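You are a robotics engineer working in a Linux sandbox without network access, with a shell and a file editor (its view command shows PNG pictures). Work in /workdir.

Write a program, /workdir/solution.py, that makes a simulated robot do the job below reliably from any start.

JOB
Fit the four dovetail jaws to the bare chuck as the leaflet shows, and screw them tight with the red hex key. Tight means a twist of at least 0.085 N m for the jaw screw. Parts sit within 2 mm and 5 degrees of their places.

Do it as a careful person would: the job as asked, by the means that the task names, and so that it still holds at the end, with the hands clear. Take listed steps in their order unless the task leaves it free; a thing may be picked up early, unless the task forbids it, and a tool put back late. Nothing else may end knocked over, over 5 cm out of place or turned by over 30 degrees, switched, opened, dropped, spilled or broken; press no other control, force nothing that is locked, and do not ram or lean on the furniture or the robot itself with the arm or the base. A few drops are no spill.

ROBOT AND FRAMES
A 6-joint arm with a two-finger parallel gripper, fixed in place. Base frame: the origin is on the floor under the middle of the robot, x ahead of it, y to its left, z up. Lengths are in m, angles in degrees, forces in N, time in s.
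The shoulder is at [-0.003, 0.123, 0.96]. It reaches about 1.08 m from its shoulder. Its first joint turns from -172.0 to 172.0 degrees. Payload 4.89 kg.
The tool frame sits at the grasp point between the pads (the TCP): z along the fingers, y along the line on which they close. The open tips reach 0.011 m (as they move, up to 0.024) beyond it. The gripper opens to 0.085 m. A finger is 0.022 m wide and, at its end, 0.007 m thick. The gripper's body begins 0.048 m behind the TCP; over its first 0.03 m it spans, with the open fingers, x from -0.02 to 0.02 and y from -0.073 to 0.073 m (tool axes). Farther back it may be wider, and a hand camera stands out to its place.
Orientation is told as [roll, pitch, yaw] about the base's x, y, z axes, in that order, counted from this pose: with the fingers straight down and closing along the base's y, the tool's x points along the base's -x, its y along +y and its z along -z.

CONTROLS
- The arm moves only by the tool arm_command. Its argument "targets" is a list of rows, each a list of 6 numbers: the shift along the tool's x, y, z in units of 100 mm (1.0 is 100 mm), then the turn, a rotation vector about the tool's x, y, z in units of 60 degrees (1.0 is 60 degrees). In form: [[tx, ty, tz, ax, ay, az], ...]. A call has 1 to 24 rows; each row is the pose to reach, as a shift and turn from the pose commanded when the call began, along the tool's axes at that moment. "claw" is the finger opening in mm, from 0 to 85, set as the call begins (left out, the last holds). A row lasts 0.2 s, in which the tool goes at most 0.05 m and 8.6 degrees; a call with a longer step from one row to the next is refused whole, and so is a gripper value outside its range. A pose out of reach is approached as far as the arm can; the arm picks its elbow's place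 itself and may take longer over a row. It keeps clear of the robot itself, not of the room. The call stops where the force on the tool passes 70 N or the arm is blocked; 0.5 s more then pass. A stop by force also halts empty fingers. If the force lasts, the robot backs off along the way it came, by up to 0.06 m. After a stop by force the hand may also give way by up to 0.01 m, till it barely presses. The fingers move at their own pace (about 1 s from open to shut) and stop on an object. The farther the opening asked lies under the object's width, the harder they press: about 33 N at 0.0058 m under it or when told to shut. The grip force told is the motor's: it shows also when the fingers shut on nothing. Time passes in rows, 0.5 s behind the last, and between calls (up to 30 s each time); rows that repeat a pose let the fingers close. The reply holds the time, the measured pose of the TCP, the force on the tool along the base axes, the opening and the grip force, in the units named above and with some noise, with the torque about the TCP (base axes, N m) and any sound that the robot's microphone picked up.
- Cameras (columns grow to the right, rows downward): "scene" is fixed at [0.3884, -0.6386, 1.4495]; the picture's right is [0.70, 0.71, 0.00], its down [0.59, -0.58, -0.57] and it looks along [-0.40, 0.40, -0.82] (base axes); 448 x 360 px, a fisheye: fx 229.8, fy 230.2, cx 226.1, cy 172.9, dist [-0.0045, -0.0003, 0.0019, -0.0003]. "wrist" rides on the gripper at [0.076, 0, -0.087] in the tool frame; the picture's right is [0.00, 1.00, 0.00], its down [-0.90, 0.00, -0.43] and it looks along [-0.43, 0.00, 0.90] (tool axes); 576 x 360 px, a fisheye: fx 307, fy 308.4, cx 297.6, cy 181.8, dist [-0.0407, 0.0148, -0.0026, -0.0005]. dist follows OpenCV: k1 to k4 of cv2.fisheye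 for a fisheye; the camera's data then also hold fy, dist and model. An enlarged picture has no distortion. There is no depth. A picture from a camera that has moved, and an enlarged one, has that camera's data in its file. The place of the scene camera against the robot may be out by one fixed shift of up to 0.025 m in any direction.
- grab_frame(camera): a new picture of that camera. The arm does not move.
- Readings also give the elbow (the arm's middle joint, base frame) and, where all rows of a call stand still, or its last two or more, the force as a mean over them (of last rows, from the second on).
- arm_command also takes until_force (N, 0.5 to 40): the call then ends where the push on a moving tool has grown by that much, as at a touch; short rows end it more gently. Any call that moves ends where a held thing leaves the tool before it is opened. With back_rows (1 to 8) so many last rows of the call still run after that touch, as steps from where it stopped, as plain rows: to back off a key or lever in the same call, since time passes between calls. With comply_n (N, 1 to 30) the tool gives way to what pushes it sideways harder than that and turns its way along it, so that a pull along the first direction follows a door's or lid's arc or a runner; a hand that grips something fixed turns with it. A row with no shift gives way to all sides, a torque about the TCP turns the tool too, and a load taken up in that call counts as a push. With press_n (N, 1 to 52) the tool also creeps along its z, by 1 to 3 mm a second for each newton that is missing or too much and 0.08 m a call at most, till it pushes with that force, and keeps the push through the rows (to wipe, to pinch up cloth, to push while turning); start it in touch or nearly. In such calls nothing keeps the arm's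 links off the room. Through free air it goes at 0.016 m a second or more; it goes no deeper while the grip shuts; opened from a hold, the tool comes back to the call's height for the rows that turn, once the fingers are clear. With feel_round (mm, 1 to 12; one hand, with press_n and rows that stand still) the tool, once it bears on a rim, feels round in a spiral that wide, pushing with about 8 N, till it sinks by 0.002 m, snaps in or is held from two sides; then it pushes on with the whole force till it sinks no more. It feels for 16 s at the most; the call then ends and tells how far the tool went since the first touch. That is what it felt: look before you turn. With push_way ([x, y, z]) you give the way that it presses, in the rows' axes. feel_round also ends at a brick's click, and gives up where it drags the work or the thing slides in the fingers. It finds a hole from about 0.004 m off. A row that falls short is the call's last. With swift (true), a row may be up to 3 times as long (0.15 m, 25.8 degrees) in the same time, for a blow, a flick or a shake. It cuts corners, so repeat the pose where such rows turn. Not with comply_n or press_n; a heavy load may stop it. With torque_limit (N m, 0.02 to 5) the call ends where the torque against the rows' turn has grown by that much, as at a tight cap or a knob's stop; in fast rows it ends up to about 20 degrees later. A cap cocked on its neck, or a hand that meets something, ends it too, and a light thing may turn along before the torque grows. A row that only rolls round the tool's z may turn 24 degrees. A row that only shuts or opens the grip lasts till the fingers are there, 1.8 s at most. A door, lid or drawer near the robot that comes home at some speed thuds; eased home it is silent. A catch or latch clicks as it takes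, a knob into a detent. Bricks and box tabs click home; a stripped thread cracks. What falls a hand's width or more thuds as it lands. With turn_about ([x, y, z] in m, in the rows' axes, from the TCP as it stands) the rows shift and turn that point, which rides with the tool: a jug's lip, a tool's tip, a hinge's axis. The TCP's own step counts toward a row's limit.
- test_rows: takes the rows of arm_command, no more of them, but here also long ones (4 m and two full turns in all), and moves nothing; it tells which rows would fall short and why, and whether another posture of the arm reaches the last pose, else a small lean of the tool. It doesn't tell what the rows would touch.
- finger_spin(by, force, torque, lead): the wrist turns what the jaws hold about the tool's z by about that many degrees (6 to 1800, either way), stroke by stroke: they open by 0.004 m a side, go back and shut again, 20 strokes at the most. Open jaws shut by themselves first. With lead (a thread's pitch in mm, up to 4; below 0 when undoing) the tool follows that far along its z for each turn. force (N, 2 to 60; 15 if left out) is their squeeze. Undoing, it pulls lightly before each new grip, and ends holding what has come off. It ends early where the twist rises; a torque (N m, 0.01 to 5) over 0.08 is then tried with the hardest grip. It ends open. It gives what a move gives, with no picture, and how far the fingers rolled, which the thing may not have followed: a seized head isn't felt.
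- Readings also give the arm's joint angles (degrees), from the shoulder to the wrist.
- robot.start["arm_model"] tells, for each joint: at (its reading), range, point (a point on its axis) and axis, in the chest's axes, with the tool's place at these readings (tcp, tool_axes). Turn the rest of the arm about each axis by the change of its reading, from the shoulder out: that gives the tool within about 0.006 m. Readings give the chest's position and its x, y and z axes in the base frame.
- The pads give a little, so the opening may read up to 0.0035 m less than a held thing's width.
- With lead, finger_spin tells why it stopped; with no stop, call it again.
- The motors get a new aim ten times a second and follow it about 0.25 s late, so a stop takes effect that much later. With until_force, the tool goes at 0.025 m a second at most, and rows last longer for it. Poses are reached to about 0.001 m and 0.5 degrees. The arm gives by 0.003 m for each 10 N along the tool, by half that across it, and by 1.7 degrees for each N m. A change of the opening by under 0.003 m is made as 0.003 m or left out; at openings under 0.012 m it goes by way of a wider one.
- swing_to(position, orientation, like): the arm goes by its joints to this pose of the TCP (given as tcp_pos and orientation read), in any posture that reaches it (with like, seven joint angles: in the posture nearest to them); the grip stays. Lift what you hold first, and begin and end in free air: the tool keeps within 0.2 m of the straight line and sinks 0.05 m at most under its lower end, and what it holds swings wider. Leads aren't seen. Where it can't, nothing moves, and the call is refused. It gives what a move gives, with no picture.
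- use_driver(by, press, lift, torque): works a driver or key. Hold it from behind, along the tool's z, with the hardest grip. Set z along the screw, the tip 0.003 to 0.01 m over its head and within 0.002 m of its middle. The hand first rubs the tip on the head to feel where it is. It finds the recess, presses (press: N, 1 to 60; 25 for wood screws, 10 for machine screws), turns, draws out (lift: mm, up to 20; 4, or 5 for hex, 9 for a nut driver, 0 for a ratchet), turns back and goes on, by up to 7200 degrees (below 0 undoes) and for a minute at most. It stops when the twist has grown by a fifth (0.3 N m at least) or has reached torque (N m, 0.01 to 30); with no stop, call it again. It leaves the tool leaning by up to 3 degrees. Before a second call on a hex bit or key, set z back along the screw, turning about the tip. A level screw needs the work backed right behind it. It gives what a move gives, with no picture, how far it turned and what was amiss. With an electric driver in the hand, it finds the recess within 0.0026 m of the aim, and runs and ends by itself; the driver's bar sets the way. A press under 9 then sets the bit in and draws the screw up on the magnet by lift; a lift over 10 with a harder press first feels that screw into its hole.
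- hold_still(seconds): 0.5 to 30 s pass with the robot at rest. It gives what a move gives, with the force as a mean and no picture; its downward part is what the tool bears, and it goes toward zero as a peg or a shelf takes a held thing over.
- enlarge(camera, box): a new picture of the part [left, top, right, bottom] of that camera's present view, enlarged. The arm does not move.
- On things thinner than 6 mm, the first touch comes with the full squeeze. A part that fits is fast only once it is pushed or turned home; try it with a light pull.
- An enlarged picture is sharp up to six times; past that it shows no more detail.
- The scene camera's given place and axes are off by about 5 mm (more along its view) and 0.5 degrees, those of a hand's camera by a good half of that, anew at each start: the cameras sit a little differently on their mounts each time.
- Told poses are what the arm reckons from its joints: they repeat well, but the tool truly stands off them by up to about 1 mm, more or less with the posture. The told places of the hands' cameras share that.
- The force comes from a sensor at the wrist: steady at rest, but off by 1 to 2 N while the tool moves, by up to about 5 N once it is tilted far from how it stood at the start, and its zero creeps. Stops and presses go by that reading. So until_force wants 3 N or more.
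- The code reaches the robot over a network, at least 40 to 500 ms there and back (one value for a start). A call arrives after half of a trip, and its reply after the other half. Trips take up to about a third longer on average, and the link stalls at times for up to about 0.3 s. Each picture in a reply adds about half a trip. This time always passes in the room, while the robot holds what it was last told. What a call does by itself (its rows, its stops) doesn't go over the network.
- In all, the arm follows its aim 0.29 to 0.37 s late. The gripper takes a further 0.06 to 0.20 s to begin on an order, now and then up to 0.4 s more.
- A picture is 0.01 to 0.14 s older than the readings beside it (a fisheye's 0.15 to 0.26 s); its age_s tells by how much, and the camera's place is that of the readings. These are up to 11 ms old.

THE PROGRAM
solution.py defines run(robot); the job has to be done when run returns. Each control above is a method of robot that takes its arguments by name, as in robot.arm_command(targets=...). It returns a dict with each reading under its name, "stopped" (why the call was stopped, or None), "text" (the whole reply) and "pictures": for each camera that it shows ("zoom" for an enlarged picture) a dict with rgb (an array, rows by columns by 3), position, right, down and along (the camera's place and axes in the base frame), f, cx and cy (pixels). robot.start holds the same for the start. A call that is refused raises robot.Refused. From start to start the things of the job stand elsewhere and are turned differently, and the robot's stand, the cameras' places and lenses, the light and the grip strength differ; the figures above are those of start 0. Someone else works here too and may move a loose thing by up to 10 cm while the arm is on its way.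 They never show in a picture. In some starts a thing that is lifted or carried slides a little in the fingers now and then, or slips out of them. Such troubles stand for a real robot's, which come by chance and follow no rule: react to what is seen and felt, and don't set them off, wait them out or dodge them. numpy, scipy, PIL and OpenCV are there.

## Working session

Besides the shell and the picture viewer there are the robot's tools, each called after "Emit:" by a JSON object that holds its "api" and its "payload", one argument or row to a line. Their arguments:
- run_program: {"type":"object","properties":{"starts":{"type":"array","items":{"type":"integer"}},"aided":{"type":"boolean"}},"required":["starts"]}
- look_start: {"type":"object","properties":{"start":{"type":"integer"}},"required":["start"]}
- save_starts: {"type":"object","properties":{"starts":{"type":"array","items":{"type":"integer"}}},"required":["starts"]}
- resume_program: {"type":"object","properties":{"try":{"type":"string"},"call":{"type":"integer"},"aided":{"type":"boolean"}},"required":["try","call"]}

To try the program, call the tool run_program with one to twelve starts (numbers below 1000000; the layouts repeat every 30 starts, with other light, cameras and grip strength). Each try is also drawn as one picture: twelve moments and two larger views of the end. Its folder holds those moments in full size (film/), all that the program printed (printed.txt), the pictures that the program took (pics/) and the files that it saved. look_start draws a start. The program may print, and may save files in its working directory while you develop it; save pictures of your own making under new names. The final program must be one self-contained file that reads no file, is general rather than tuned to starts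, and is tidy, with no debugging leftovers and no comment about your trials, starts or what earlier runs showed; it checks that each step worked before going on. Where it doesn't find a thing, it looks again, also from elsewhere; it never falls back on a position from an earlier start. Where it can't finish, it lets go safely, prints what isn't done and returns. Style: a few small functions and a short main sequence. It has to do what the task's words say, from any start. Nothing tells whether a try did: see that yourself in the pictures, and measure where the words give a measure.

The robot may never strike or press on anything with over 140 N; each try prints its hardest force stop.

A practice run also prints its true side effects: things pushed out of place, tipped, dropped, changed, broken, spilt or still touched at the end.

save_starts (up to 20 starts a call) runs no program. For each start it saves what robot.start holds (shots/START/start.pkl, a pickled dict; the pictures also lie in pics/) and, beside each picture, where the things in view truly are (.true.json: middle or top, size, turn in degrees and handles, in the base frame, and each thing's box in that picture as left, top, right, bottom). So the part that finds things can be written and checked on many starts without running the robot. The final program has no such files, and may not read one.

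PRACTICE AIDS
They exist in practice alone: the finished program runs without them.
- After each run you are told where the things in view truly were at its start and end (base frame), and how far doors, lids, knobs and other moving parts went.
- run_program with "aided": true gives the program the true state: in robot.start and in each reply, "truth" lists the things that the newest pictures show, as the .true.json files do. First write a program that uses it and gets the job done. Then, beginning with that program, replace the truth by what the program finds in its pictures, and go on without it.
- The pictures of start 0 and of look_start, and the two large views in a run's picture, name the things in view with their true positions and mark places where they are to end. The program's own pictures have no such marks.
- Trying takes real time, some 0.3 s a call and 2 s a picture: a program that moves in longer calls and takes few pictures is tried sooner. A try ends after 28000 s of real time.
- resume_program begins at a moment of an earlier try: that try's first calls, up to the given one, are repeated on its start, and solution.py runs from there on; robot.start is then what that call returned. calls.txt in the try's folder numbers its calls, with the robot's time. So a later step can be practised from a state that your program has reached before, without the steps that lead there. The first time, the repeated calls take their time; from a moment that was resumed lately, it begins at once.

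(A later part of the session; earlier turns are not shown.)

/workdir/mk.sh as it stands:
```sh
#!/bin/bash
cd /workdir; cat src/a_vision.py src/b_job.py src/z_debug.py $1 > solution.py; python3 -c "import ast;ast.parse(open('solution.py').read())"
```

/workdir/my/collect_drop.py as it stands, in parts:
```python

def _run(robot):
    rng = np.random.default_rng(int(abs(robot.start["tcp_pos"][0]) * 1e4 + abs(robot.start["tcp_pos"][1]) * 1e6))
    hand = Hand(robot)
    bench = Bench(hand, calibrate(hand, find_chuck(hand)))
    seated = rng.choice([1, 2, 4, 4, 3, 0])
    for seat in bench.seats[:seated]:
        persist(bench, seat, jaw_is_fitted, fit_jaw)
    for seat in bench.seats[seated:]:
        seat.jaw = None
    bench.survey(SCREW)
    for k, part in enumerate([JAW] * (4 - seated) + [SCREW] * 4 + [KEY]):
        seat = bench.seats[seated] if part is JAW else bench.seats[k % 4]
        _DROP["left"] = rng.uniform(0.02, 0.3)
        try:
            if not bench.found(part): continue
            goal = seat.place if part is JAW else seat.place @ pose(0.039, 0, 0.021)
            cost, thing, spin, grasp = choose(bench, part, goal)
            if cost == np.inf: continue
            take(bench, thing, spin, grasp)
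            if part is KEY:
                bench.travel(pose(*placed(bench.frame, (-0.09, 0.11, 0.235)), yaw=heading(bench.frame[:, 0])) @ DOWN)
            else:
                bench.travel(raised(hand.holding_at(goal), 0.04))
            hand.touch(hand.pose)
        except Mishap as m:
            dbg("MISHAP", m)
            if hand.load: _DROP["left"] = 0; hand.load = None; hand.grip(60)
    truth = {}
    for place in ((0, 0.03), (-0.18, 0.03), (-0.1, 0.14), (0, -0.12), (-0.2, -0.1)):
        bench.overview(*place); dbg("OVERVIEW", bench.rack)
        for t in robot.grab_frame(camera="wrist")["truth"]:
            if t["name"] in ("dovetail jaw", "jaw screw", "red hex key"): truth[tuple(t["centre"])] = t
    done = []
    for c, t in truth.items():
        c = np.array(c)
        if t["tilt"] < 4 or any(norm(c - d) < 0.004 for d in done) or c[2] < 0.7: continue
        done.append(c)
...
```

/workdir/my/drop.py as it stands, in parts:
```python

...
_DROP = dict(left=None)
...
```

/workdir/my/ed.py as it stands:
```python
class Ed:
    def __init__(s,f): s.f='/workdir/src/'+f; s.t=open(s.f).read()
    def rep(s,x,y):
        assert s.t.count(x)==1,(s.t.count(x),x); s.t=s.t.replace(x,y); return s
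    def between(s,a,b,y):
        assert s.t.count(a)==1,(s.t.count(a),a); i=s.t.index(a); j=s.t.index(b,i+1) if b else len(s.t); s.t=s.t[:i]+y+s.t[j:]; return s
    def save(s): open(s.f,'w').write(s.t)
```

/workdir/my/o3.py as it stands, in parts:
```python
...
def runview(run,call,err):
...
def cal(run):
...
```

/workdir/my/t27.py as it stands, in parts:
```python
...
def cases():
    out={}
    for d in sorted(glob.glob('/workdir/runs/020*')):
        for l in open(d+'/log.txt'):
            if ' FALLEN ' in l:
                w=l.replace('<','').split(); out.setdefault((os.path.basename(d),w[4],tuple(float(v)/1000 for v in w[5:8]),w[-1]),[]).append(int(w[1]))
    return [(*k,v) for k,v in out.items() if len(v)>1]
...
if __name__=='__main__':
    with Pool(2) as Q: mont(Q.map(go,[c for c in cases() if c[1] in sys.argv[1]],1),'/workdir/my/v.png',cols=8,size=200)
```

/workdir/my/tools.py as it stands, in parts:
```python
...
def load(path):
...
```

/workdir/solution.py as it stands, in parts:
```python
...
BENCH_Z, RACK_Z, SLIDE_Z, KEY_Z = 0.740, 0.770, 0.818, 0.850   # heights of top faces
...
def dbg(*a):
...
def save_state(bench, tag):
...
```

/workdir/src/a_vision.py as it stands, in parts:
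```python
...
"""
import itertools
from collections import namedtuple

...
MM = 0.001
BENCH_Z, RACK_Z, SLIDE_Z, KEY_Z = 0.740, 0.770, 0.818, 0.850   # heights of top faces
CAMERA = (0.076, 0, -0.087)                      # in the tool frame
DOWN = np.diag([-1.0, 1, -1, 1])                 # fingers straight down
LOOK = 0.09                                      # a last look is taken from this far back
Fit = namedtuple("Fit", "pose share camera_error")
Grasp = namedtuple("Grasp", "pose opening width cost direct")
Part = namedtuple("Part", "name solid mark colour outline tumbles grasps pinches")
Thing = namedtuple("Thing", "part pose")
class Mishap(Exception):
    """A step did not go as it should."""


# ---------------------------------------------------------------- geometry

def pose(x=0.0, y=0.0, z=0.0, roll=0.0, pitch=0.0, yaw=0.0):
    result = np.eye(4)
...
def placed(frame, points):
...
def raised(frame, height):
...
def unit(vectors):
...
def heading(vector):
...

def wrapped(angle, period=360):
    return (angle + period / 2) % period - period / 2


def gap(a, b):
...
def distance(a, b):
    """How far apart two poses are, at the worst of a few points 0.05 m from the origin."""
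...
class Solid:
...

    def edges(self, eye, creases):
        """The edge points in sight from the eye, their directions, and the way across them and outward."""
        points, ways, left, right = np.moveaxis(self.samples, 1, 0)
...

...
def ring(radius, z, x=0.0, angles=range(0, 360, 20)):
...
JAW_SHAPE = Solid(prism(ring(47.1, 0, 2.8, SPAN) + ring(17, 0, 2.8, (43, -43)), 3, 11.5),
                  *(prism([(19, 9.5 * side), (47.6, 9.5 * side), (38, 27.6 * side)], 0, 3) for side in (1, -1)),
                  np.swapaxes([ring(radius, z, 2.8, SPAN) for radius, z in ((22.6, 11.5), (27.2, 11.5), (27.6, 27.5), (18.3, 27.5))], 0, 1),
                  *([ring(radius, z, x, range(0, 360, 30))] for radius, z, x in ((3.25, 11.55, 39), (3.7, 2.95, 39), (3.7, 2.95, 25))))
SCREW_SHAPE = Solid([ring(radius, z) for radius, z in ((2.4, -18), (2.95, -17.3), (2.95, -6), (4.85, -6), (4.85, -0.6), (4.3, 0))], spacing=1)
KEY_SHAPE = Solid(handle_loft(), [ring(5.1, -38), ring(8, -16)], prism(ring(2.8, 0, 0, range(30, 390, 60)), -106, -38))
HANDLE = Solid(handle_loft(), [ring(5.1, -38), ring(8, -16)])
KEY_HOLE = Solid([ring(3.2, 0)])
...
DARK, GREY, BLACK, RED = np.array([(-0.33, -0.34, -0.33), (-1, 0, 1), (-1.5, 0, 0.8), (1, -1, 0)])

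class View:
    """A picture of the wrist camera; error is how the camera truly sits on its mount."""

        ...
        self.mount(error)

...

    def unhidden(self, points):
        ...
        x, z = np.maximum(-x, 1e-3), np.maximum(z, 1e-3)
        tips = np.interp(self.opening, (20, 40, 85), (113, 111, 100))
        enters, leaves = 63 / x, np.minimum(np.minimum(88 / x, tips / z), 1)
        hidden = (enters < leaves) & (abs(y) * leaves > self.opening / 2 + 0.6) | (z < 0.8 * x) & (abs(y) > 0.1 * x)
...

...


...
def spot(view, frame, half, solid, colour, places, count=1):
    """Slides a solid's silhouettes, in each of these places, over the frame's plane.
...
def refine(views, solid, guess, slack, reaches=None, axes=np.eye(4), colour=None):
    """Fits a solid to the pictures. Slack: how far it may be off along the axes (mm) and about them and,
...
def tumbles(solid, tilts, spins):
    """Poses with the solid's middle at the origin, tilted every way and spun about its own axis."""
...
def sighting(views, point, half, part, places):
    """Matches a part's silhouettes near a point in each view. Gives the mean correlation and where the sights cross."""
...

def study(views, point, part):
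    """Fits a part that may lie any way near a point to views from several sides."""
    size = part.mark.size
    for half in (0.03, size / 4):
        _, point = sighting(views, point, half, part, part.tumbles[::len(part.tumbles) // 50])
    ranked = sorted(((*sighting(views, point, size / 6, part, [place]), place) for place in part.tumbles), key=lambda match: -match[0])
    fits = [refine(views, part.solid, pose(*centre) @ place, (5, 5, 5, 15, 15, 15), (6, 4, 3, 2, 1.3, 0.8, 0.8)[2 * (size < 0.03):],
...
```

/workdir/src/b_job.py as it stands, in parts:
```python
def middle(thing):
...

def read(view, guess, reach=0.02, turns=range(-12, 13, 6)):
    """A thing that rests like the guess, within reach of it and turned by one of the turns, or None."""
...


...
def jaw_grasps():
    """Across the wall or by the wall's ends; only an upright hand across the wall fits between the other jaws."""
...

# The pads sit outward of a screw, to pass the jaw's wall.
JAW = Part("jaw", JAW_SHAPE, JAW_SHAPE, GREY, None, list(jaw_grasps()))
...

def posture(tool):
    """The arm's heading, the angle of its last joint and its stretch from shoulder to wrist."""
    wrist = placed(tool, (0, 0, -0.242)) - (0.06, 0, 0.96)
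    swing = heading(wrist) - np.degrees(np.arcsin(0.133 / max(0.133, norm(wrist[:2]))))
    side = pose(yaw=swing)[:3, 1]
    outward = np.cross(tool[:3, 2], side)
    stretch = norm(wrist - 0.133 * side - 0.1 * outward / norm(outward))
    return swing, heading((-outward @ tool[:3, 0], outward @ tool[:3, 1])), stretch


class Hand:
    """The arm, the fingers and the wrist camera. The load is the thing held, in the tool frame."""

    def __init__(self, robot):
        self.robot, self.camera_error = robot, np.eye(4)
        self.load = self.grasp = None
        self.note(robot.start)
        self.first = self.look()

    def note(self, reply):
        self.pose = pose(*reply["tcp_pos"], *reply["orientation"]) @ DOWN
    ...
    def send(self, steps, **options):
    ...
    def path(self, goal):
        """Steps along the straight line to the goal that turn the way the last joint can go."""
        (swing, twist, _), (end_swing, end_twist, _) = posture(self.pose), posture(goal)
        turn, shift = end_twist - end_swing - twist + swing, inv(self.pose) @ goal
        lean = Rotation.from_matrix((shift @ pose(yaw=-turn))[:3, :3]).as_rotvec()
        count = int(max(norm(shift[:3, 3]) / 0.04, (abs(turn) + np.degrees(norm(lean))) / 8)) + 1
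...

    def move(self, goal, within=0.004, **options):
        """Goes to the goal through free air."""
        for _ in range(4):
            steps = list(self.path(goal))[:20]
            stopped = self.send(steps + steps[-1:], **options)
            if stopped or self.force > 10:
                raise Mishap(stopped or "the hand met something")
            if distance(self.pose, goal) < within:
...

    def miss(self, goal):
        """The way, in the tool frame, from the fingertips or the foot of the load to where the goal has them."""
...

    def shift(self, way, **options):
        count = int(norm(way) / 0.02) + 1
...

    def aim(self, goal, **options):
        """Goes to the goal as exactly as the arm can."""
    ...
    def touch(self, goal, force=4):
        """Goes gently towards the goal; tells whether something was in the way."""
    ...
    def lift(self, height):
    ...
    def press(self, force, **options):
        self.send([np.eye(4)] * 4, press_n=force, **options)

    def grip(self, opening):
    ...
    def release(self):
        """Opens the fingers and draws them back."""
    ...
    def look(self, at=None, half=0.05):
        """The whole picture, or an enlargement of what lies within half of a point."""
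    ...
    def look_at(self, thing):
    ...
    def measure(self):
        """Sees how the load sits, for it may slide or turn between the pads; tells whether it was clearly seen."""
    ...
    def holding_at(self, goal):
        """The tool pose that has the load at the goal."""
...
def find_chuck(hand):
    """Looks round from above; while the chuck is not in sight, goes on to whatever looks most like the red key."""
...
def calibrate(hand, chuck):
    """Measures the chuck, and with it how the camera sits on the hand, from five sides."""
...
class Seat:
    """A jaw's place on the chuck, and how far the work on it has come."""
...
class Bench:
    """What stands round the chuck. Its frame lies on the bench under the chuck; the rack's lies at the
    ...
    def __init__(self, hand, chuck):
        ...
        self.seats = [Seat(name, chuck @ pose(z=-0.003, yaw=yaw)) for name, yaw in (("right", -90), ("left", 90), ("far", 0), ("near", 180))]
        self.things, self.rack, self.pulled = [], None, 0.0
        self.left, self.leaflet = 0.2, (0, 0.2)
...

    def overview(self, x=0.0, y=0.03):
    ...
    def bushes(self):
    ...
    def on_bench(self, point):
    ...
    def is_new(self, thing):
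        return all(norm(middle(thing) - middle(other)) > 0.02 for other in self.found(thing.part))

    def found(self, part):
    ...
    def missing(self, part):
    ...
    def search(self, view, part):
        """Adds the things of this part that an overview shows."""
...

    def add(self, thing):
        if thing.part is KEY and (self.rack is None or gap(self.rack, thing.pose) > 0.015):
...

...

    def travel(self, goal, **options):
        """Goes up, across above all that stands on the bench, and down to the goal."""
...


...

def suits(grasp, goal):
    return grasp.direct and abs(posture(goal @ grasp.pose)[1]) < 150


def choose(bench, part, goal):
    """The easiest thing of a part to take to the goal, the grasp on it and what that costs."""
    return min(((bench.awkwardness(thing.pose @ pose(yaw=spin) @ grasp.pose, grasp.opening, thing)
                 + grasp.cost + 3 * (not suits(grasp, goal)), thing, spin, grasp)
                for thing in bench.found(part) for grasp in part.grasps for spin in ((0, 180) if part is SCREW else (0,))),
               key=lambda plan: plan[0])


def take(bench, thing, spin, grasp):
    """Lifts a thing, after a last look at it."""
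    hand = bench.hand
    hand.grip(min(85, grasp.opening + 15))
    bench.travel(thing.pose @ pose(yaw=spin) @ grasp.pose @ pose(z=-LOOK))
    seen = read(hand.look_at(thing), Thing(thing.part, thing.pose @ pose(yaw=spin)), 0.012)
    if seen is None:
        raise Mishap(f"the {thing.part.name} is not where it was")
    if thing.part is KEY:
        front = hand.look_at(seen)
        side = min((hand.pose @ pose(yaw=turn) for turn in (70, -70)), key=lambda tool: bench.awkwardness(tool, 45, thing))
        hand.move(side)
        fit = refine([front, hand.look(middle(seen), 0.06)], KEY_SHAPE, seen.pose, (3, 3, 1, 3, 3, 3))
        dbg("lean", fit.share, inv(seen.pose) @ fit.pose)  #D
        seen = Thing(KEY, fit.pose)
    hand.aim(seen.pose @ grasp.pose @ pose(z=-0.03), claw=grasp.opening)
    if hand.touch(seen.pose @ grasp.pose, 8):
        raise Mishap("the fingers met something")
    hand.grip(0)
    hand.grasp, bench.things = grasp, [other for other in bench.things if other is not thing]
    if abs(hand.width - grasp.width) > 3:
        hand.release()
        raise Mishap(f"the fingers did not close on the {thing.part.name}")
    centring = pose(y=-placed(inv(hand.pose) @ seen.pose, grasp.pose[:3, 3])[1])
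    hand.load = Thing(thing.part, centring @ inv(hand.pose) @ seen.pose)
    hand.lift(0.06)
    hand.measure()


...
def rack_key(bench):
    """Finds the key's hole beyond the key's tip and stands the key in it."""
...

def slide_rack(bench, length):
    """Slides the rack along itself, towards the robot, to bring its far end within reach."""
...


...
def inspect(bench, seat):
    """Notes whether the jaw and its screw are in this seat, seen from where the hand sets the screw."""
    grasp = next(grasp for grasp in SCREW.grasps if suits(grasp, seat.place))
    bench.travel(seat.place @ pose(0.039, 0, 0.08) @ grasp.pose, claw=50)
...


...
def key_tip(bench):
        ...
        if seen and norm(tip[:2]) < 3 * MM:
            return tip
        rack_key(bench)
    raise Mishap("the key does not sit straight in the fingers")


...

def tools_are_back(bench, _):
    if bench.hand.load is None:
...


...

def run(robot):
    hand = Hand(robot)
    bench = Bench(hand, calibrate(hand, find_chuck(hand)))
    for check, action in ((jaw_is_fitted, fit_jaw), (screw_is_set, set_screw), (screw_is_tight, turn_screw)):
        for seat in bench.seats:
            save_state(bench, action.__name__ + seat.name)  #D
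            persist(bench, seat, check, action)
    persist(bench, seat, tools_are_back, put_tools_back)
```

```bash
cd /workdir; cp -r src src_v4; python3 - <<'E'
import sys; sys.path.insert(0,'my')
from ed import Ed
e=Ed('a_vision.py')
e.rep('''Fit = namedtuple''','''LEAN = 50                                        # the hand leans this far at most
Posture = namedtuple("Posture", "swing twist stretch joints")
Fit = namedtuple''')
e.rep('''    """A step did not go as it should."""
''','''    """A step did not go as it should."""


class Defeat(Exception):
    """Trying again is of no use."""
''')
e.rep('''def wrapped(''','''def tilt(frame):
    return np.degrees(np.arccos(np.clip(frame[2, 2], -1, 1)))


def tipped(frame, angle):
    """The frame, turned about its origin until it has this tilt."""
    axes = pose(*frame[:3, 3], yaw=heading(frame[:, 2]))
    return axes @ pose(pitch=angle - tilt(frame)) @ inv(axes) @ frame


def wrapped(''')
e.rep('''class View:''','''def fingertip(opening):
    """How far the fingers reach beyond the TCP at this opening, both in mm."""
    return np.interp(opening, (20, 40, 65, 85), (24.3, 22.5, 17.8, 11))


class View:''')
e.rep('''        tips = np.interp(self.opening, (20, 40, 85), (113, 111, 100))
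        enters, leaves = 63 / x, np.minimum(np.minimum(88 / x, tips / z), 1)''','''        enters, leaves = 63 / x, np.minimum(np.minimum(88 / x, (88.7 + fingertip(self.opening)) / z), 1)''')
e.rep('''    def edges(self''','''    def lowest(self, place):
        return placed(place, self.corners)[:, 2].min()

    def edges(self''')
e.rep("for half in (0.03, size / 4):","for half in (0.012 + size / 4, size / 4):")
e.save()

e=Ed('b_job.py')
e.rep('''def read(view''','''def upright(place):
    return tilt(place) < 10


def read(view''')
e.between('# The pads sit outward','# -------','''# A pinch is a point on a part (mm), the line along which the pads may close there, and the width between them.
# In a screw's usual grasp the pads sit outward of it, to pass the jaw's wall.
X, Y, Z = np.eye(3)
JAW = Part("jaw", JAW_SHAPE, JAW_SHAPE, GREY, None, tumbles(JAW_SHAPE, range(0, 181, 23), range(0, 360, 24)), list(jaw_grasps()),
           [((23.8, 0, 20), X, 12.7), ((22.9, 0, 22), Y, 37), ((37.2, 0, 7), Y, 64.2), ((36, 20, 6), Z, 11.5), ((36, -20, 6), Z, 11.5)])
SCREW = Part("screw", SCREW_SHAPE, SCREW_SHAPE, BLACK, DARK, tumbles(SCREW_SHAPE, (60, 78, 100, 120, 180), [0]),
             [Grasp(pose(0.005, 0, 0.019, yaw=turn) @ DOWN, 20, 9.7, 0, True) for turn in (180, 0)],
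             [((0, 0, z), np.array(line), width) for z, width in ((-3, 9.7), (-13, 5.5)) for line in ring(1, 0, 0, range(0, 180, 30))]
             + [((0, 0, -9), Z, 18)])
KEY = Part("key", KEY_SHAPE, HANDLE, RED, None, tumbles(HANDLE, (70, 90, 110), range(0, 180, 20)),
           [Grasp(pose(z=-0.012, yaw=turn) @ DOWN, 30, 15.6, 0, True) for turn in (0, 180)],
           [((0, 0, -8), X, 71), ((0, 0, -8), Y, 15.6), ((22, 0, -8), Z, 15.6), ((-22, 0, -8), Z, 15.6)])


def pinch_grasps(thing):
    """Grasps on a thing that has fallen over, each with the pose that the level pads give the thing."""
    for point, line, width in thing.part.pinches:
        line = thing.pose[:3, :3] @ line
        frame = pose(*placed(thing.pose, np.array(point) * MM), yaw=heading(line))
        place = frame @ pose(pitch=np.degrees(np.arcsin(0.999 * line[2]))) @ inv(frame) @ thing.pose
        for turn, lean, offset, depth in itertools.product((90, -90), range(-LEAN, LEAN + 1, 10), (-9, -6, 0, 6, 9), (3.5, 6)):
            tips = inv(place) @ frame @ pose(yaw=turn) @ DOWN @ pose(pitch=lean) @ pose(offset * MM, 0, depth * MM)
            x, y, z = placed(inv(tips), thing.part.solid.samples[:, 0]).T / MM
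            if abs(line[2]) < 0.5 and not np.any((abs(x) < 12) & (abs(y) > width / 2 + 1.5) & (z < 1)):
                slant = tilt(tips @ DOWN)
                cost = slant / 10 + 4 * (slant > LEAN) + (lean / 30) ** 2 + abs(offset) / 6 - depth / 2 + 3 * abs(line[2]) + 3
                yield place, Grasp(tips @ pose(z=-fingertip(width) * MM), min(85, width + 12), width, cost, False)


def grasps(thing):
    if not upright(thing.pose):
        return pinch_grasps(thing)
    return [(thing.pose @ pose(yaw=spin), grasp) for grasp in thing.part.grasps for spin in (0, 180)[:1 + (thing.part is SCREW)]]


''')
e.between('def posture(tool)','class Hand','''def posture(tool):
    """The arm's heading, the angle of its last joint, its stretch from the shoulder and where its wrist joints lie."""
    wrist, shoulder = placed(tool, (0, 0, -0.242)), (0.06, 0, 0.96)
    swing = heading(wrist - shoulder) - np.degrees(np.arcsin(0.133 / max(0.133, norm((wrist - shoulder)[:2]))))
    side = pose(yaw=swing)[:3, 1]
    outward = unit(np.cross(tool[:3, 2], side))
    joints = [wrist, wrist - 0.1 * outward, wrist - 0.1 * outward - 0.133 * side]
    return Posture(swing, heading((-outward @ tool[:3, 0], outward @ tool[:3, 1])), norm(joints[2] - shoulder), joints)


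def hand_balls(opening):
    """Balls (x, y, z, radius) that cover the hand, in the tool frame."""
    balls, half, tip = [(0, 0, -75, 38), (0, 0, -120, 40), (0, 0, -170, 45), (76, 0, -100, 30), (40, 0, -110, 30)], opening / 2, fingertip(opening - 12)
    for side in (-1, 1):
        balls += [(x, side * (half + 3.5), tip - 5.3, 5) for x in (-7, 7)] + [(x, side * (half + y), tip, 0) for x in (-11, 11) for y in (0, 7)]
        balls += [(0, side * (half + 8), tip - 26, 12), (0, side * (half + 18), -25, 16), (0, side * 45, -55, 22)]
    return np.array(balls) * MM


''')
e.rep('''        (swing, twist, _), (end_swing, end_twist, _) = posture(self.pose), posture(goal)
        turn, shift = end_twist - end_swing - twist + swing, inv(self.pose) @ goal
''','''        start, end = posture(self.pose), posture(goal)
        turn, shift = end.twist - end.swing - start.twist + start.swing, inv(self.pose) @ goal
''')
e.rep('''            steps = list(self.path(goal))[:20]
            stopped = self.send(steps + steps[-1:], **options)
            if stopped or self.force > 10:
''','''            start, steps = self.pose, list(self.path(goal))[:20]
            stopped = self.send(steps + steps[-1:], **options)
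            if stopped or self.force > 12:
                self.send([next(self.path(start))])
''')
e.rep('''    def shift(self''','''    def above(self, goal):
        return -self.pose[2, :3] @ self.miss(goal)

    def shift(self''')
e.rep("self.send([np.eye(4)] * 4, press_n=force, **options)","self.send([np.eye(4)] * 4, press_n=force, push_way=(-self.pose[2, :3]).tolist(), **options)")
e.rep('''self.things, self.rack, self.pulled = [], None, 0.0''','''self.things, self.failed_grasps, self.rack, self.pulled = [], [], None, 0.0''')
e.rep("norm(middle(thing) - middle(other)) > 0.02 for","norm(middle(thing) - middle(other)) > thing.part.solid.size / 3 for")
e.between('    def add(self','    def travel(','''    def hunt(self, views, part):
        """Looks closely at whatever else in the overviews could be a fallen thing of this part."""
        plane, places, studied = self.frame @ pose(-0.04, 0, 0.008), part.tumbles[::len(part.tumbles) // 40], []
        matches = [(score, placed(guess, part.mark.middle), view.pose[:3, 3]) for view in views
                   for score, guess in spot(view, plane, 0.28, part.mark, part.colour, places, 25) if score > 0.4]
        for _, point, eye in sorted(matches, key=lambda match: -match[0]):
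            known = [(placed(thing.pose, thing.part.mark.middle), thing.part.mark.size / 2) for thing in self.things]
            known += [(placed(self.frame, (0, 0, 0.06)), 0.05)] + [(other, 0.008 + part.mark.size / 3) for other in studied]
            unexplained = all(norm(np.cross(unit(point - eye), centre - eye)) > radius for centre, radius in known)
            if self.missing(part) and len(studied) < 12 and self.on_bench(point) and unexplained:
                studied.append(point)
                place, share, _ = study(self.close_views(point, 0.03 + 0.8 * part.mark.size), point, part)
                thing = Thing(part, raised(place, max(0, BENCH_Z - part.solid.lowest(place))))
                dbg("hunt", part.name, point, share, place, tilt(place), part.solid.lowest(place))  #D
                if share > 0.55 and -0.006 < part.solid.lowest(place) - BENCH_Z < 0.04 and self.is_new(thing):
                    self.add(thing)

    def close_views(self, point, half):
        """Pictures of a point from the three sides where the chuck is least in the way."""
        tools = [self.inward(pose(*point, yaw=heading(point) + turn) @ DOWN, 0.92) for turn in range(-150, 151, 60)]
        tools = sorted(tools, key=lambda tool: (abs(posture(tool).twist) > 165) - gap(tool @ pose(*CAMERA), self.frame))[:3]
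        views = []
        for tool in sorted(tools, key=lambda tool: posture(tool).twist):
            self.travel(tool)
            views.append(self.hand.look(point, half))
        return views

    def add(self, thing):
        if thing.part is KEY and upright(thing.pose) and (self.rack is None or gap(self.rack, thing.pose) > 0.015):
            self.rack = thing.pose @ pose(z=RACK_Z - KEY_Z, yaw=180 * (thing.pose[:3, 1] @ self.frame[:3, 0] > 0))
        self.things.append(thing)

    def survey(self, wanted):
        """Looks from more and more places until the key, the loose jaws and the wanted part are all found."""
        self.things, views, parts = [], [], (KEY, JAW, SCREW)[:2 + (wanted is SCREW)]
        for place in ((0, 0.03), (-0.18, 0.03), (-0.1, 0.14), (0, -0.12), (-0.2, -0.1)):
            if any(map(self.missing, parts)):
                views.append(self.overview(*place))
                for part in filter(self.missing, parts):
                    self.search(views[-1], part)
        for part in filter(self.missing, parts):
            self.hunt(views, part)

    def find_hole(self):
        """Measures where the key's hole is; a key in the hand hangs just over it."""
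        self.travel(min((raised(self.rack, 0.136) @ grasp.pose for grasp in KEY.grasps), key=lambda tool: abs(posture(tool).twist)))
        score, hole = spot(self.hand.look(self.rack[:3, 3], 0.025), self.rack, 0.012, KEY_HOLE, DARK, [pose()])[0]
        dbg("key hole", score, inv(self.rack) @ hole)  #D
        if score > 0.6:
            self.rack = hole

    def clearance(self, centres, radii, but=None):
        """The least distance of some balls from the wall, the leaflet and all that stands on the bench."""
        x, y, z = placed(inv(self.frame), centres).T
        gaps = [self.left + 0.02 - y, np.polyval(self.leaflet, y) + 0.36 * z - x, np.maximum(y + 0.25, z - 0.045), np.maximum(y + 0.27, z - 0.08),
                np.maximum(np.hypot(x, y) - 0.053, z - 0.103), np.max([abs(x) - 0.058, abs(y) - 0.078, z - 0.011], 0)]
        if self.rack is not None:
            x, y, z = placed(inv(self.rack), centres).T
            gaps.append(np.max([abs(x) - 0.033, abs(y - 0.1) - 0.123, z + 0.001 - 0.014 * self.missing(SCREW) * self.missing_all(but)], 0))
        gaps += [cdist(centres, placed(thing.pose, thing.part.solid.samples[::4, 0])).min(1) for thing in self.things if thing is not but]
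        return np.min(np.array(gaps) - radii)

    def awkwardness(self, tool, opening, but=None):
        """0 for a pose with room to spare, growing as it nears a limit; infinite past one."""
        arm, balls = posture(tool), hand_balls(opening)
        centres, radii = np.vstack([placed(tool, balls[:, :3]), arm.joints]), np.append(balls[:, 3], [0.06] * 3)
        spare = 0.812 - max(arm.stretch, posture(raised(tool, 0.05)).stretch, posture(raised(tool, 0.11)).stretch - 0.005)
        if spare < 0 or abs(arm.twist) > 160 or min(centres[:, 2] - radii) < BENCH_Z - 0.0005:
            return np.inf
        room = min(self.clearance(centres - back * tool[:3, 2], radii, but) for back in (0, LOOK / 4, LOOK))
        return np.inf if room < 0 else 10 * max(0, 1 - room / 0.015) ** 2 + 5 * max(0, 1 - spare / 0.015) ** 2 + abs(arm.twist) / 300

    def inward(self, tool, height):
        """The nearest place above this pose where the hand, pointing straight down, can turn freely."""
        x, y, z = placed(inv(self.frame), tool[:3, 3])
        x, y = min(x, np.polyval(self.leaflet, y) - 0.07), min(y, self.left - 0.1)
        result = tipped(tool, 180)
        result[:3, 3] = placed(self.frame, (x, y, max(z, height - BENCH_Z)))
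        result[:2, 3] *= min(1, 0.9 / norm(result[:2, 3]))
        return result

'''.replace("0.014 * self.missing(SCREW) * self.missing_all(but)","0.014 * self.missing(JAW)").replace("0.014 * self.missing(JAW)","0.014 * any(seat.jaw is None for seat in self.seats)"))
e.between('def suits(','def slide_rack','''def suits(grasp, goal):
    return grasp.direct and abs(posture(goal @ grasp.pose).twist) < 150


def choose(bench, part, goal):
    """The easiest way to take a thing of the part to the goal: its cost, the thing, the thing's pose and the grasp."""
    plans = []
    for thing in bench.found(part):
        for place, grasp in grasps(thing):
            failures = sum(distance(place @ grasp.pose, failed) < 0.012 for failed in bench.failed_grasps)
            cost = bench.awkwardness(place @ grasp.pose, grasp.opening, thing) + grasp.cost + 3 * (not suits(grasp, goal)) + 2 * failures
            plans.append((cost, thing, place, grasp))
    return min(plans, key=lambda plan: plan[0], default=(np.inf, None, None, None))


def last_look(bench, thing):
    """The exact pose of an upright thing under the hand; a look from the side shows how the key leans."""
    hand = bench.hand
    view = hand.look_at(thing)
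    seen = read(view, thing, 0.012)
    if seen is None:
        raise Mishap(f"the {thing.part.name} is not where it was")
    if thing.part is not KEY:
        return seen.pose
    hand.move(min((hand.pose @ pose(yaw=turn) for turn in (70, -70)), key=lambda tool: bench.awkwardness(tool, 45)))
    return refine([view, hand.look(middle(seen), 0.06)], KEY_SHAPE, seen.pose, (3, 3, 1, 3, 3, 3)).pose


def take(bench, thing, place, grasp):
    """Lifts a thing and sees how it sits in the fingers."""
    hand, part = bench.hand, thing.part
    bench.things = [other for other in bench.things if other is not thing]
    bench.failed_grasps.append(place @ grasp.pose)
    if part is KEY and not grasp.direct:
        bench.find_hole()
    hand.grip(min(85, grasp.opening + 15))
    bench.travel(place @ grasp.pose @ pose(z=-LOOK))
    if upright(thing.pose):
        place = last_look(bench, Thing(part, place))
    hand.aim(place @ grasp.pose @ pose(z=-0.03), claw=grasp.opening)
    if hand.touch(place @ grasp.pose, 8) and norm(hand.miss(place @ grasp.pose)) > 0.003:
        raise Mishap("the fingers met something")
    hand.grip(0)
    hand.grasp = grasp
    if abs(hand.width - grasp.width) > 3:
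        hand.release()
        raise Mishap(f"the fingers did not close on the {part.name}")
    centring = pose(y=-placed(inv(hand.pose) @ place, grasp.pose[:3, 3])[1])
    hand.load = Thing(part, centring @ inv(hand.pose) @ place)
    hand.lift(0.06)
    hand.measure()
    bench.failed_grasps.pop()


def fetch(bench, part, goal):
    """Takes a thing of the part in a grasp that suits the goal, setting it down to grasp it anew if need be."""
    for _ in range(6):
        for _ in range(2):
            if not bench.found(part):
                bench.survey(part)
        if not bench.found(part):
            raise Defeat(f"a {part.name} is nowhere to be seen")
        cost, thing, place, grasp = choose(bench, part, goal)
        dbg("plan", part.name, cost, *([] if thing is None else [thing.pose, place @ grasp.pose, grasp.opening, tilt(grasp.pose @ DOWN)]))  #D
        if cost < np.inf:
            take(bench, thing, place, grasp)
            if suits(grasp, goal):
                return
            put_away(bench, goal)
        elif part is not JAW and bench.pulled < 0.04 and any(upright(thing.pose) for thing in bench.found(part)):
            slide_rack(bench, 0.025)
        else:
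            break
    raise Mishap(f"no {part.name} can be grasped")


def insert(bench, goal, rim, force):
    """Lowers the load to the goal, past a rim so far above it, feeling round where it meets the rim."""
    hand = bench.hand
    bench.travel(raised(hand.holding_at(goal), rim + 0.03))
    for _ in range(3):
        hand.measure()
        home = hand.holding_at(goal)
        hand.move(raised(home, rim + 0.024))
        if not hand.touch(raised(home, rim + 0.003)):
            hand.aim(raised(home, rim + 0.003))
            hand.touch(raised(home, -0.004))
            dbg("touch", hand.load.part.name, hand.miss(home) * 1000)  #D
            hand.press(force, **{"feel_round": 3} if hand.above(home) > rim / 3 else {})
            dbg("felt", hand.miss(home) * 1000)  #D
            if hand.above(home) < rim / 3:
                return hand.release()
        dbg("stuck", hand.miss(home) * 1000)  #D
        hand.lift(home[2, 3] + rim + 0.03 - hand.pose[2, 3])
    raise Mishap(f"the {hand.load.part.name} did not go in")


def park(bench, goal):
    """Sets the load down on a free patch of the bench: a jaw upright and turned like the goal, as far as may be, other parts lying."""
    hand, (part, held), options = bench.hand, bench.hand.load, []
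    wanted, slant = 90 * (part is not JAW), tilt(DOWN @ held)
    for lean in (LEAN, 20):
        rest = tipped(DOWN @ held, np.clip(wanted, slant - lean, slant + lean))
        rest = pose(yaw=heading((inv(bench.frame) @ goal)[:, 0]) - heading(rest[:, 0])) @ rest
        rest = pose(*-placed(rest, part.solid.middle)[:2], -part.solid.lowest(rest)) @ rest
        for x, y, turn in itertools.product(np.arange(-0.2, 0.13, 0.04), np.arange(-0.08, 0.17, 0.04), (0, -60, 60, -120, 120, 180)):
            room = bench.clearance(placed(bench.frame, [(x, y, 0)]), max(0.035, part.solid.size / 2))
            place = bench.frame @ pose(x, y, yaw=turn) @ rest
            if room > 0.01:
                cost = bench.awkwardness(raised(hand.holding_at(place), 0.008), hand.grasp.opening) - 50 * min(room, 0.04)
                options.append((cost + abs(turn) / 100 + abs(tilt(rest) - wanted) / 2, place))
    cost, place = min(options, key=lambda option: option[0], default=(np.inf, None))
    dbg("park", part.name, cost, place, slant)  #D
    if cost == np.inf:
        raise Mishap("there is no room on the bench")
    bench.travel(raised(hand.holding_at(place), 0.03))
    hand.touch(raised(hand.holding_at(place), -0.01))
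    bench.things = bench.things + [Thing(part, place)] if upright(place) else []
    hand.release()


def put_away(bench, goal):
    """Stands the key or a screw in the rack if the grasp allows it; all else goes on the bench."""
    hand, part, homes = bench.hand, bench.hand.load.part, []
    if part is KEY and hand.grasp.direct:
        bench.find_hole()
    if part is not JAW and tilt(DOWN @ hand.load.pose) < LEAN + 8:
        holes = [raised(bench.rack, 0.08)] if part is KEY else [bush for bush in bench.bushes() if bench.is_new(Thing(SCREW, bush))]
        homes = [hole @ pose(yaw=turn) for hole in holes for turn in range(0, 360, 180 if part is KEY else 45)]
    costs = [bench.awkwardness(raised(hand.holding_at(home), 0.008), hand.grasp.opening) for home in homes]
    dbg("homes", np.sort(costs)[:4], tilt(DOWN @ hand.load.pose))  #D
    if min(costs, default=np.inf) == np.inf:
        return park(bench, goal)
    home = homes[np.argmin(costs)]
    if part is KEY:
        insert(bench, home, 0.027, 6)
        bench.add(Thing(KEY, home))
    else:
        insert(bench, raised(home, 0.006), 0.006, 5)
        bench.things = []


''')
e.rep('''            return tip
        rack_key(bench)''','''            return tip
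        put_away(bench, bench.rack)''')
e.between('def tools_are_back',None,'''def key_is_back(bench, _):
    if bench.hand.load is None:
        bench.survey(KEY)
    return any(upright(key.pose) and abs(wrapped(heading(key.pose[:, 0]) - heading(bench.rack[:, 0]), 180)) < 15 for key in bench.found(KEY))


def put_key_back(bench, _):
    if bench.hand.load is None:
        fetch(bench, KEY, bench.rack)
    put_away(bench, bench.rack)


def rack_is_back(bench, _):
    return bench.pulled < 0.01


def slide_rack_back(bench, _):
    slide_rack(bench, -bench.pulled)


# ---------------------------------------------------------------- the job

def empty_hand(bench):
    for way in (put_away, put_away, park):
        with contextlib.suppress(Mishap):
            if bench.hand.load:
                way(bench, bench.frame)


def persist(bench, seat, check, action):
    """Acts until the check passes. After a mishap it empties the hand and forgets where things were."""
    for _ in range(14):
        try:
            if check(bench, seat):
                return
            action(bench, seat)
        except Mishap as mishap:
            print(f"Trying again: {mishap}.")
            dbg("MISHAP", mishap)  #D
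            bench.hand.look()  #D
            empty_hand(bench)
            bench.things = []
            if bench.hand.load:
                break
    raise Defeat("a step failed again and again")


def find_bench(hand):
    for _ in range(3):
        with contextlib.suppress(Mishap):
            return Bench(hand, calibrate(hand, find_chuck(hand)))
    raise Defeat("the chuck is not to be found")


def run(robot):
    bench, steps = None, [(seat, check, action) for check, action in ((jaw_is_fitted, fit_jaw), (screw_is_set, set_screw), (screw_is_tight, turn_screw))
                          for seat in SEATS] + [(None, key_is_back, put_key_back), (None, rack_is_back, slide_rack_back)]
''')
e.between('def run(robot):',None,'''def run(robot):
    try:
        bench = find_bench(Hand(robot))
    except Defeat as reason:
        return print(f"Nothing is done: {reason}.")
    steps = [(seat, *step) for step in ((jaw_is_fitted, fit_jaw), (screw_is_set, set_screw), (screw_is_tight, turn_screw)) for seat in bench.seats]
    steps += [(None, key_is_back, put_key_back), (None, rack_is_back, slide_rack_back)]
    try:
        while steps:
            save_state(bench, steps[0][2].__name__ + (steps[0][0].name if steps[0][0] else ""))  #D
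            persist(bench, *steps[0])
            steps.pop(0)
    except (Defeat, robot.Refused) as reason:
        print(f"Stopped: {reason}. Not done:")
        dbg("DEFEAT", reason)  #D
        for seat, _, action in steps:
            print("-", action.__name__.replace("_", " "), f"({seat.name})" if seat else "")
        empty_hand(bench)
''')
e.rep("next(grasp for grasp in SCREW.grasps if suits(grasp, seat.place))","next(grasp for grasp in SCREW.grasps if suits(grasp, seat.place))")
e.save()
Ed('a_vision.py').rep("import itertools\n","import contextlib\nimport itertools\n").save()
E
grep -n "posture(.*)\[" src/b_job.py; ./mk.sh; python3 -c "
import time;t=time.time()
import os;os.chdir('/tmp');import sys;sys.path.insert(0,'/workdir');import solution;print(time.time()-t)"; python3 -m pyflakes solution.py 2>&1 | head; ls my/*.py | tr '\n' ' '
```

```text
345:        tools = sorted(tools, key=lambda tool: (abs(posture(tool).twist) > 165) - gap(tool @ pose(*CAMERA), self.frame))[:3]
1.650937557220459
python3.13: No module named pyflakes
my/cal2.py my/collect.py my/collect_drop.py my/dg.py my/drop.py my/e1.py my/e2.py my/ed.py my/geo1.py my/geo2.py my/geo3.py my/lg.py my/lib0.py my/mkcal.py my/mkstate.py my/o3.py my/off.py my/pv.py my/show.py my/t1.py my/t10.py my/t11.py my/t12.py my/t13.py my/t14.py my/t15.py my/t16.py my/t17.py my/t18.py my/t19.py my/t2.py my/t20.py my/t21.py my/t22.py my/t23.py my/t24.py my/t25.py my/t26.py my/t27.py my/t28.py my/t29.py my/t3.py my/t4.py my/t5.py my/t6.py my/t7.py my/t8.py my/t9.py my/tools.py 
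```

```bash
cd /workdir; python3 - <<'E'
import sys; sys.path.insert(0,'my')
from ed import Ed
e=Ed('b_job.py')
e.rep("> thing.part.solid.size / 3 for","> min(0.02, 0.6 * thing.part.solid.size) for")
e.rep("self.things, self.failed_grasps, self.rack, self.pulled = [], [], None, 0.0","self.things, self.failed_grasps, self.vacated, self.rack, self.pulled = [], [], [], None, 0.0")
e.rep('''        place = last_look(bench, Thing(part, place))
''','''        place = last_look(bench, Thing(part, place))
        bench.vacated += [inv(bench.rack) @ place] if part is SCREW else []
''')
e.rep('''        holes = [raised(bench.rack, 0.08)] if part is KEY else [bush for bush in bench.bushes() if bench.is_new(Thing(SCREW, bush))]
        homes = [hole @ pose(yaw=turn) for hole in holes for turn in range(0, 360, 180 if part is KEY else 45)]
''','''        holes, turn = ([pose(z=KEY_Z - RACK_Z)], 180) if part is KEY else (bench.vacated, 45)
        homes = [home for hole in holes for home in (bench.rack @ hole @ pose(yaw=yaw) for yaw in range(0, 360, turn)) if bench.is_new(Thing(part, home))]
''')
e.rep('''def put_away(''','''def set_down(bench, _):
    """Lowers the load onto whatever is under it."""
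    bench.hand.touch(raised(bench.hand.pose, -0.25))
    bench.hand.release()


def put_away(''')
e.rep("(put_away, put_away, park):","(put_away, put_away, park, set_down):")
e.rep('''            if bench.hand.load:
                break
''','')
e.save()
E
./mk.sh; python3 - <<'E'
import json,glob
for f in sorted(glob.glob('/workdir/shots/*/pics/*scene*.true.json'))[:20:3]:
    d=json.load(open(f)); d=d if isinstance(d,list) else d.get('things',d)
    print(f.split('/')[3],[(t['name'],t.get('size'),t.get('yaw')) for t in d if 'chuck' in t['name'] or 'stand' in t['name'] or 'rack' in t['name']])
E
cat > my/t30.py <<'E'
import sys,os; os.chdir('/tmp'); sys.path.insert(0,'/workdir'); sys.path.insert(0,'/workdir/my')
import t27
from o3 import six,cal,runview,pickle,time,re
from solution import *
import solution as S
P={'jaw':JAW,'screw':SCREW,'key':KEY}
if not os.path.exists('/workdir/my/fallen.pkl'):
    def f(c):
        R,n,p,t,calls=c; ch,err=cal(R); V=[runview(R,k,err) for k in calls]
        fit=study(V,np.array(p)+(.003,-.004,.004 if p[2]<.77 else -.02),P[n]); return R,n,t,fit.pose,fit.share
    with t27.Pool(2) as Q: pickle.dump(Q.map(f,t27.cases(),1),open('/workdir/my/fallen.pkl','wb'))
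class H: pass
for R,n,t,place,share in pickle.load(open('/workdir/my/fallen.pkl','rb')):
    if share<.55: print(R[9:],n,t,'unseen'); continue
    L=open('/workdir/runs/'+R+'/log.txt').read().split('\n'); part=P[n]
    b=Bench.__new__(Bench); ch,err=cal(R); b.frame=raised(ch,BENCH_Z-SLIDE_Z); lim=[l for l in L if ' limits ' in l][0].replace('(','').replace(')','').split(); b.left=float(lim[4]); b.leaflet=(float(lim[5]),float(lim[6]))
    b.rack=pose(*(np.array(re.findall('OVERVIEW <(.*?)>','\n'.join(L))[0].split(),float)*[MM,MM,MM,1,1,1])); b.seats=[Seat('a',ch)]; b.seats[0].jaw=None if part is JAW else ch
    b.failed_grasps=[]; b.vacated=[inv(b.rack)@x for x in b.bushes()[2:3]]
    th=Thing(part,raised(place,max(0,BENCH_Z-part.solid.lowest(place)))); b.things=[th]+([] if part is KEY else [Thing(KEY,raised(b.rack,.08))]); t0=time.time()
    cost,thing,pl,g=choose(b,part,ch); t1=time.time()
    out=f'{R[9:]} {n} t{t} at {(placed(inv(b.frame),middle(th))*1000).round()} cost {cost:.1f}'
    if cost<np.inf:
        tips=pl@g.pose@pose(z=fingertip(g.width)*MM)
        out+=f' w{g.width} lean {180-tilt(pl@g.pose):.0f} slant {tilt(g.pose@DOWN):.0f} tipz {tips[2,3]*1000-740:.1f} {t1-t0:.0f}s'
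        b.things=b.things[1:]; h=b.hand=H(); h.load=Thing(part,inv(g.pose)); h.grasp=g; h.holding_at=lambda goal: goal@g.pose
        log=[]; S.dbg=lambda *a: log.append(a)
        def stop(goal,**k): raise StopIteration(goal)
        b.travel=stop
        try: put_away(b,ch)
        except StopIteration as e: out+=f' -> {log[-1][0]} {np.round(log[-1][1] if log[-1][0]=="homes" else log[-1][2],1)} rest {tilt(e.value@inv(g.pose)):.0f} toollean {180-tilt(e.value):.0f} {time.time()-t1:.0f}s'
        except Mishap as e: out+=str(e)
    print(out,flush=True)
E
cd my; time OMP_NUM_THREADS=1 python3 t30.py
```

```text
0 []
11 []
14 [('screw rack', [0.06, 0.24, 0.037], -76.0)]
17 [('screw rack', [0.06, 0.24, 0.037], -96.0)]
2 []
5 [('screw rack', [0.06, 0.24, 0.037], -95.0)]
8 []
16 screw t78 at [ 29. 154.   5.] cost 9.9 w9.7 lean 50 slant 24 tipz 9.7 1s -> homes [4.2 4.3 4.4 4.4] rest 0 toollean 24 0s
16 screw t78 at [-17. -86.   5.] cost inf
16 screw 78 unseen
30 screw t78 at [-144.  -75.    5.] cost 15.6 w9.7 lean 30 slant 45 tipz 8.1 1s -> homes [7.  7.1 inf inf] rest 0 toollean 45 0s
30 screw 78 unseen
30 screw t78 at [-23. 126.   5.] cost 15.2 w9.7 lean 0 slant 76 tipz 0.3 1s -> park -1.7 rest 90 toollean 14 0s
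30 key 90 unseen
33 screw 180 unseen
38 jaw t141 at [ 39. 153.   9.] cost 20.2 w64.2 lean 20 slant 122 tipz 6.2 0s -> park 33.9 rest 72 toollean 50 0s
38 screw t78 at [  0. -83.   5.] cost inf
38 key t90 at [134. -41.   9.] cost 18.0 w15.6 lean 10 slant 90 tipz 2.2 0s -> park -2.0 rest 90 toollean 0 0s
39 screw t78 at [-89.   8.   5.] cost 11.4 w9.7 lean 40 slant 38 tipz 7.0 1s -> homes [4.  4.1 4.3 inf] rest 0 toollean 38 0s
39 screw 78 unseen
39 key 4 unseen
41 screw t78 at [135. -89.   5.] cost 17.7 w18 lean 0 slant 90 tipz 1.7 0s -> park -2.0 rest 90 toollean 0 0s
41 screw 180 unseen
41 key t90 at [-188.  -64.    8.] cost 15.1 w71 lean 10 slant 80 tipz 2.2 0s -> park -1.8 rest 90 toollean 10 0s
42 jaw t141 at [-105.   45.    9.] cost 25.7 w37 lean 10 slant 131 tipz 4.5 0s -> park 38.7 rest 81 toollean 50 0s
42 jaw t90 at [161. 251.  17.] cost 20.0 w64.2 lean 10 slant 100 tipz 14.5 0s -> park 23.8 rest 50 toollean 50 0s
42 jaw t90 at [-121.  108.   17.] cost 14.3 w64.2 lean 30 slant 60 tipz 7.5 0s -> park 2.9 rest 10 toollean 50 0s
42 screw 36 unseen
42 screw t78 at [ -42. -122.    5.] cost 17.4 w9.7 lean 0 slant 76 tipz 0.1 1s -> park -1.8 rest 90 toollean 14 0s
42 screw t117 at [ 19. -79.   8.] cost inf
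42 key t69 at [230.  66.  21.] cost 11.5 w15.6 lean 40 slant 29 tipz 32.5 0s -> homes [0.2 0.3] rest 0 toollean 29 0s
44 jaw t90 at [  0. 198.  20.] cost 16.3 w11.5 lean 0 slant 90 tipz 31.2 0s -> park 18.2 rest 40 toollean 50 0s
44 screw t78 at [-65. -95.  15.] cost 30.1 w5.5 lean 10 slant 173 tipz 16.2 1s -> park 14.8 rest 123 toollean 50 0s
real	4m7.261s
user	7m3.902s
sys	0m0.540s
```

```bash
cd /workdir; python3 - <<'E'
import sys; sys.path.insert(0,'my')
from ed import Ed
e=Ed('a_vision.py')
e.between('def study(','    ranked =','''def study(views, points, part):
    """Fits a part that may lie any way near one of the points to views from several sides."""
    size, some = part.mark.size, part.tumbles[::len(part.tumbles) // 50]
    _, point = max((sighting(views, point, 0.008 + size / 4, part, some) for point in points), key=lambda match: match[0])
    _, point = sighting(views, point, size / 4, part, some)
''')
e.save()
e=Ed('b_job.py')
e.rep('''                place, share, _ = study(self.close_views(point, 0.03 + 0.8 * part.mark.size), point, part)
''','''                points = np.linspace(point, point + 0.03 * (eye - point) / (eye - point)[2], 3)
                place, share, _ = study(self.close_views(points[1], 0.03 + 0.8 * part.mark.size), points, part)
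''')
e.rep('''                np.maximum(np.hypot(x, y) - 0.053, z - 0.103), np.max([abs(x) - 0.058, abs(y) - 0.078, z - 0.011], 0)]''',
'''                np.max([abs(x) - 0.056, abs(y) - 0.076, z - 0.011], 0)]
        gaps += [np.maximum(np.hypot(x, y) - radius, z - top) for radius, top in ((0.052, 0.09), (0.032, 0.103))]''')
e.rep("[abs(x) - 0.033, abs(y - 0.1) - 0.123,","[abs(x) - 0.032, abs(y - 0.1) - 0.122,")
e.rep('''        rest = pose(yaw=heading((inv(bench.frame) @ goal)[:, 0]) - heading(rest[:, 0])) @ rest
''','''        rest = pose(yaw=heading((inv(bench.frame) @ goal)[:, 0]) - heading(rest[:, 0]) if upright(rest) else -heading(-rest[:, 2])) @ rest
''')
e.rep("abs(turn) / 100 + abs(tilt(rest)","abs(turn) / (100 if upright(rest) else 30) + abs(tilt(rest)")
e.rep('''"""Sets the load down on a free patch of the bench: a jaw upright and turned like the goal, as far as may be, other parts lying."""''',
'''"""Sets the load down on a free patch of the bench: if it can be, a jaw upright and turned like the goal,
    anything else lying with its top towards the robot."""''')
e.save()
s=open('my/drop.py').read()
open('my/test_drop.py','w').write(s+'''

def _run(robot):
    rng = np.random.default_rng(int(abs(robot.start["tcp_pos"][0]) * 1e4 + abs(robot.start["tcp_pos"][1]) * 1e6))
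    bench = find_bench(Hand(robot))
    def step(seat, check, action, drop):
        _DROP["left"] = rng.uniform(0.05, 0.3) if drop else None
        save_state(bench, action.__name__ + (seat.name if seat else ""))
        try:
            persist(bench, seat, check, action)
            dbg("STEP OK", action.__name__, drop)
            return True
        except Defeat as d:
            dbg("DEFEAT", action.__name__, d)
            empty_hand(bench)
    for k, seat in enumerate(bench.seats):
        if not step(seat, jaw_is_fitted, fit_jaw, k in (0, 1, 3)): return
    for k, seat in enumerate(bench.seats[:2]):
        if not step(seat, screw_is_set, set_screw, True): break
    for seat in bench.seats: seat.screwed = True
    _DROP["left"] = None
    def drop_key(bench, _):
        fetch(bench, KEY, bench.rack)
        _DROP["left"] = rng.uniform(0.05, 0.2); _DROP["key"] = True
        bench.travel(pose(*placed(bench.frame, (-0.09, 0.11, 0.235)), yaw=heading(bench.frame[:, 0])) @ DOWN)
        bench.hand.touch(bench.hand.pose)
    step(None, lambda *a: "key" in _DROP, drop_key, False)
    step(None, key_is_back, put_key_back, False)
''')
s=open('my/t30.py').read()
s=s.replace("np.array(p)+(.003,-.004,.004 if p[2]<.77 else -.02)","[np.array(p)+(.003,-.004,.004)]")
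open('my/t30.py','w').write(s)
E
./mk.sh my/test_drop.py; cd my;  OMP_NUM_THREADS=1 python3 t30.py | grep -v unseen | cut -c1-150
```

```text
16 screw t78 at [ 29. 154.   5.] cost 9.9 w9.7 lean 50 slant 24 tipz 9.7 1s -> homes [4.2 4.3 4.4 4.4] rest 0 toollean 24 0s
16 screw t78 at [-17. -86.   5.] cost 24.1 w9.7 lean 0 slant 73 tipz 1.1 1s -> park 0.3 rest 90 toollean 17 0s
30 screw t78 at [-144.  -75.    5.] cost 15.6 w9.7 lean 30 slant 45 tipz 8.1 1s -> homes [7.  7.1 inf inf] rest 0 toollean 45 0s
30 screw t78 at [-23. 126.   5.] cost 15.2 w9.7 lean 0 slant 76 tipz 0.3 1s -> park -1.5 rest 90 toollean 14 0s
38 jaw t141 at [ 39. 153.   9.] cost 20.2 w64.2 lean 20 slant 122 tipz 6.2 0s -> park 36.3 rest 72 toollean 50 0s
38 screw t78 at [  0. -83.   5.] cost 29.2 w18 lean 0 slant 90 tipz 2.0 0s -> park -1.7 rest 90 toollean 0 0s
38 key t90 at [134. -41.   9.] cost 17.3 w15.6 lean 10 slant 90 tipz 2.2 0s -> park -1.8 rest 90 toollean 0 0s
39 screw t78 at [-89.   8.   5.] cost 10.9 w9.7 lean 40 slant 38 tipz 7.0 1s -> homes [7.8 8.  8.1 inf] rest 0 toollean 38 0s
41 screw t78 at [135. -89.   5.] cost 17.7 w18 lean 0 slant 90 tipz 1.7 1s -> park -1.8 rest 90 toollean 0 0s
41 key t90 at [-188.  -64.    8.] cost 15.1 w71 lean 10 slant 80 tipz 2.2 0s -> park 0.3 rest 90 toollean 10 0s
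42 jaw t141 at [-105.   45.    9.] cost 25.7 w37 lean 10 slant 131 tipz 4.5 0s -> park 41.1 rest 81 toollean 50 0s
42 jaw t90 at [161. 251.  17.] cost 20.0 w64.2 lean 10 slant 100 tipz 14.5 0s -> park 25.2 rest 50 toollean 50 0s
42 jaw t90 at [-121.  108.   17.] cost 14.3 w64.2 lean 30 slant 60 tipz 7.5 0s -> park 2.9 rest 10 toollean 50 0s
42 screw t78 at [ -42. -122.    5.] cost 15.8 w9.7 lean 10 slant 67 tipz 2.6 1s -> park -1.5 rest 90 toollean 23 0s
42 screw t117 at [ 19. -79.   8.] cost inf
42 key t69 at [230.  66.  21.] cost 11.5 w15.6 lean 40 slant 29 tipz 32.5 0s -> homes [0.2 0.3] rest 0 toollean 29 0s
44 jaw t90 at [  0. 198.  20.] cost 16.3 w11.5 lean 0 slant 90 tipz 31.2 0s -> park 18.3 rest 40 toollean 50 0s
44 screw t78 at [-65. -95.  15.] cost 29.9 w9.7 lean 10 slant 166 tipz 2.7 1s -> park 13.7 rest 116 toollean 50 0s
```

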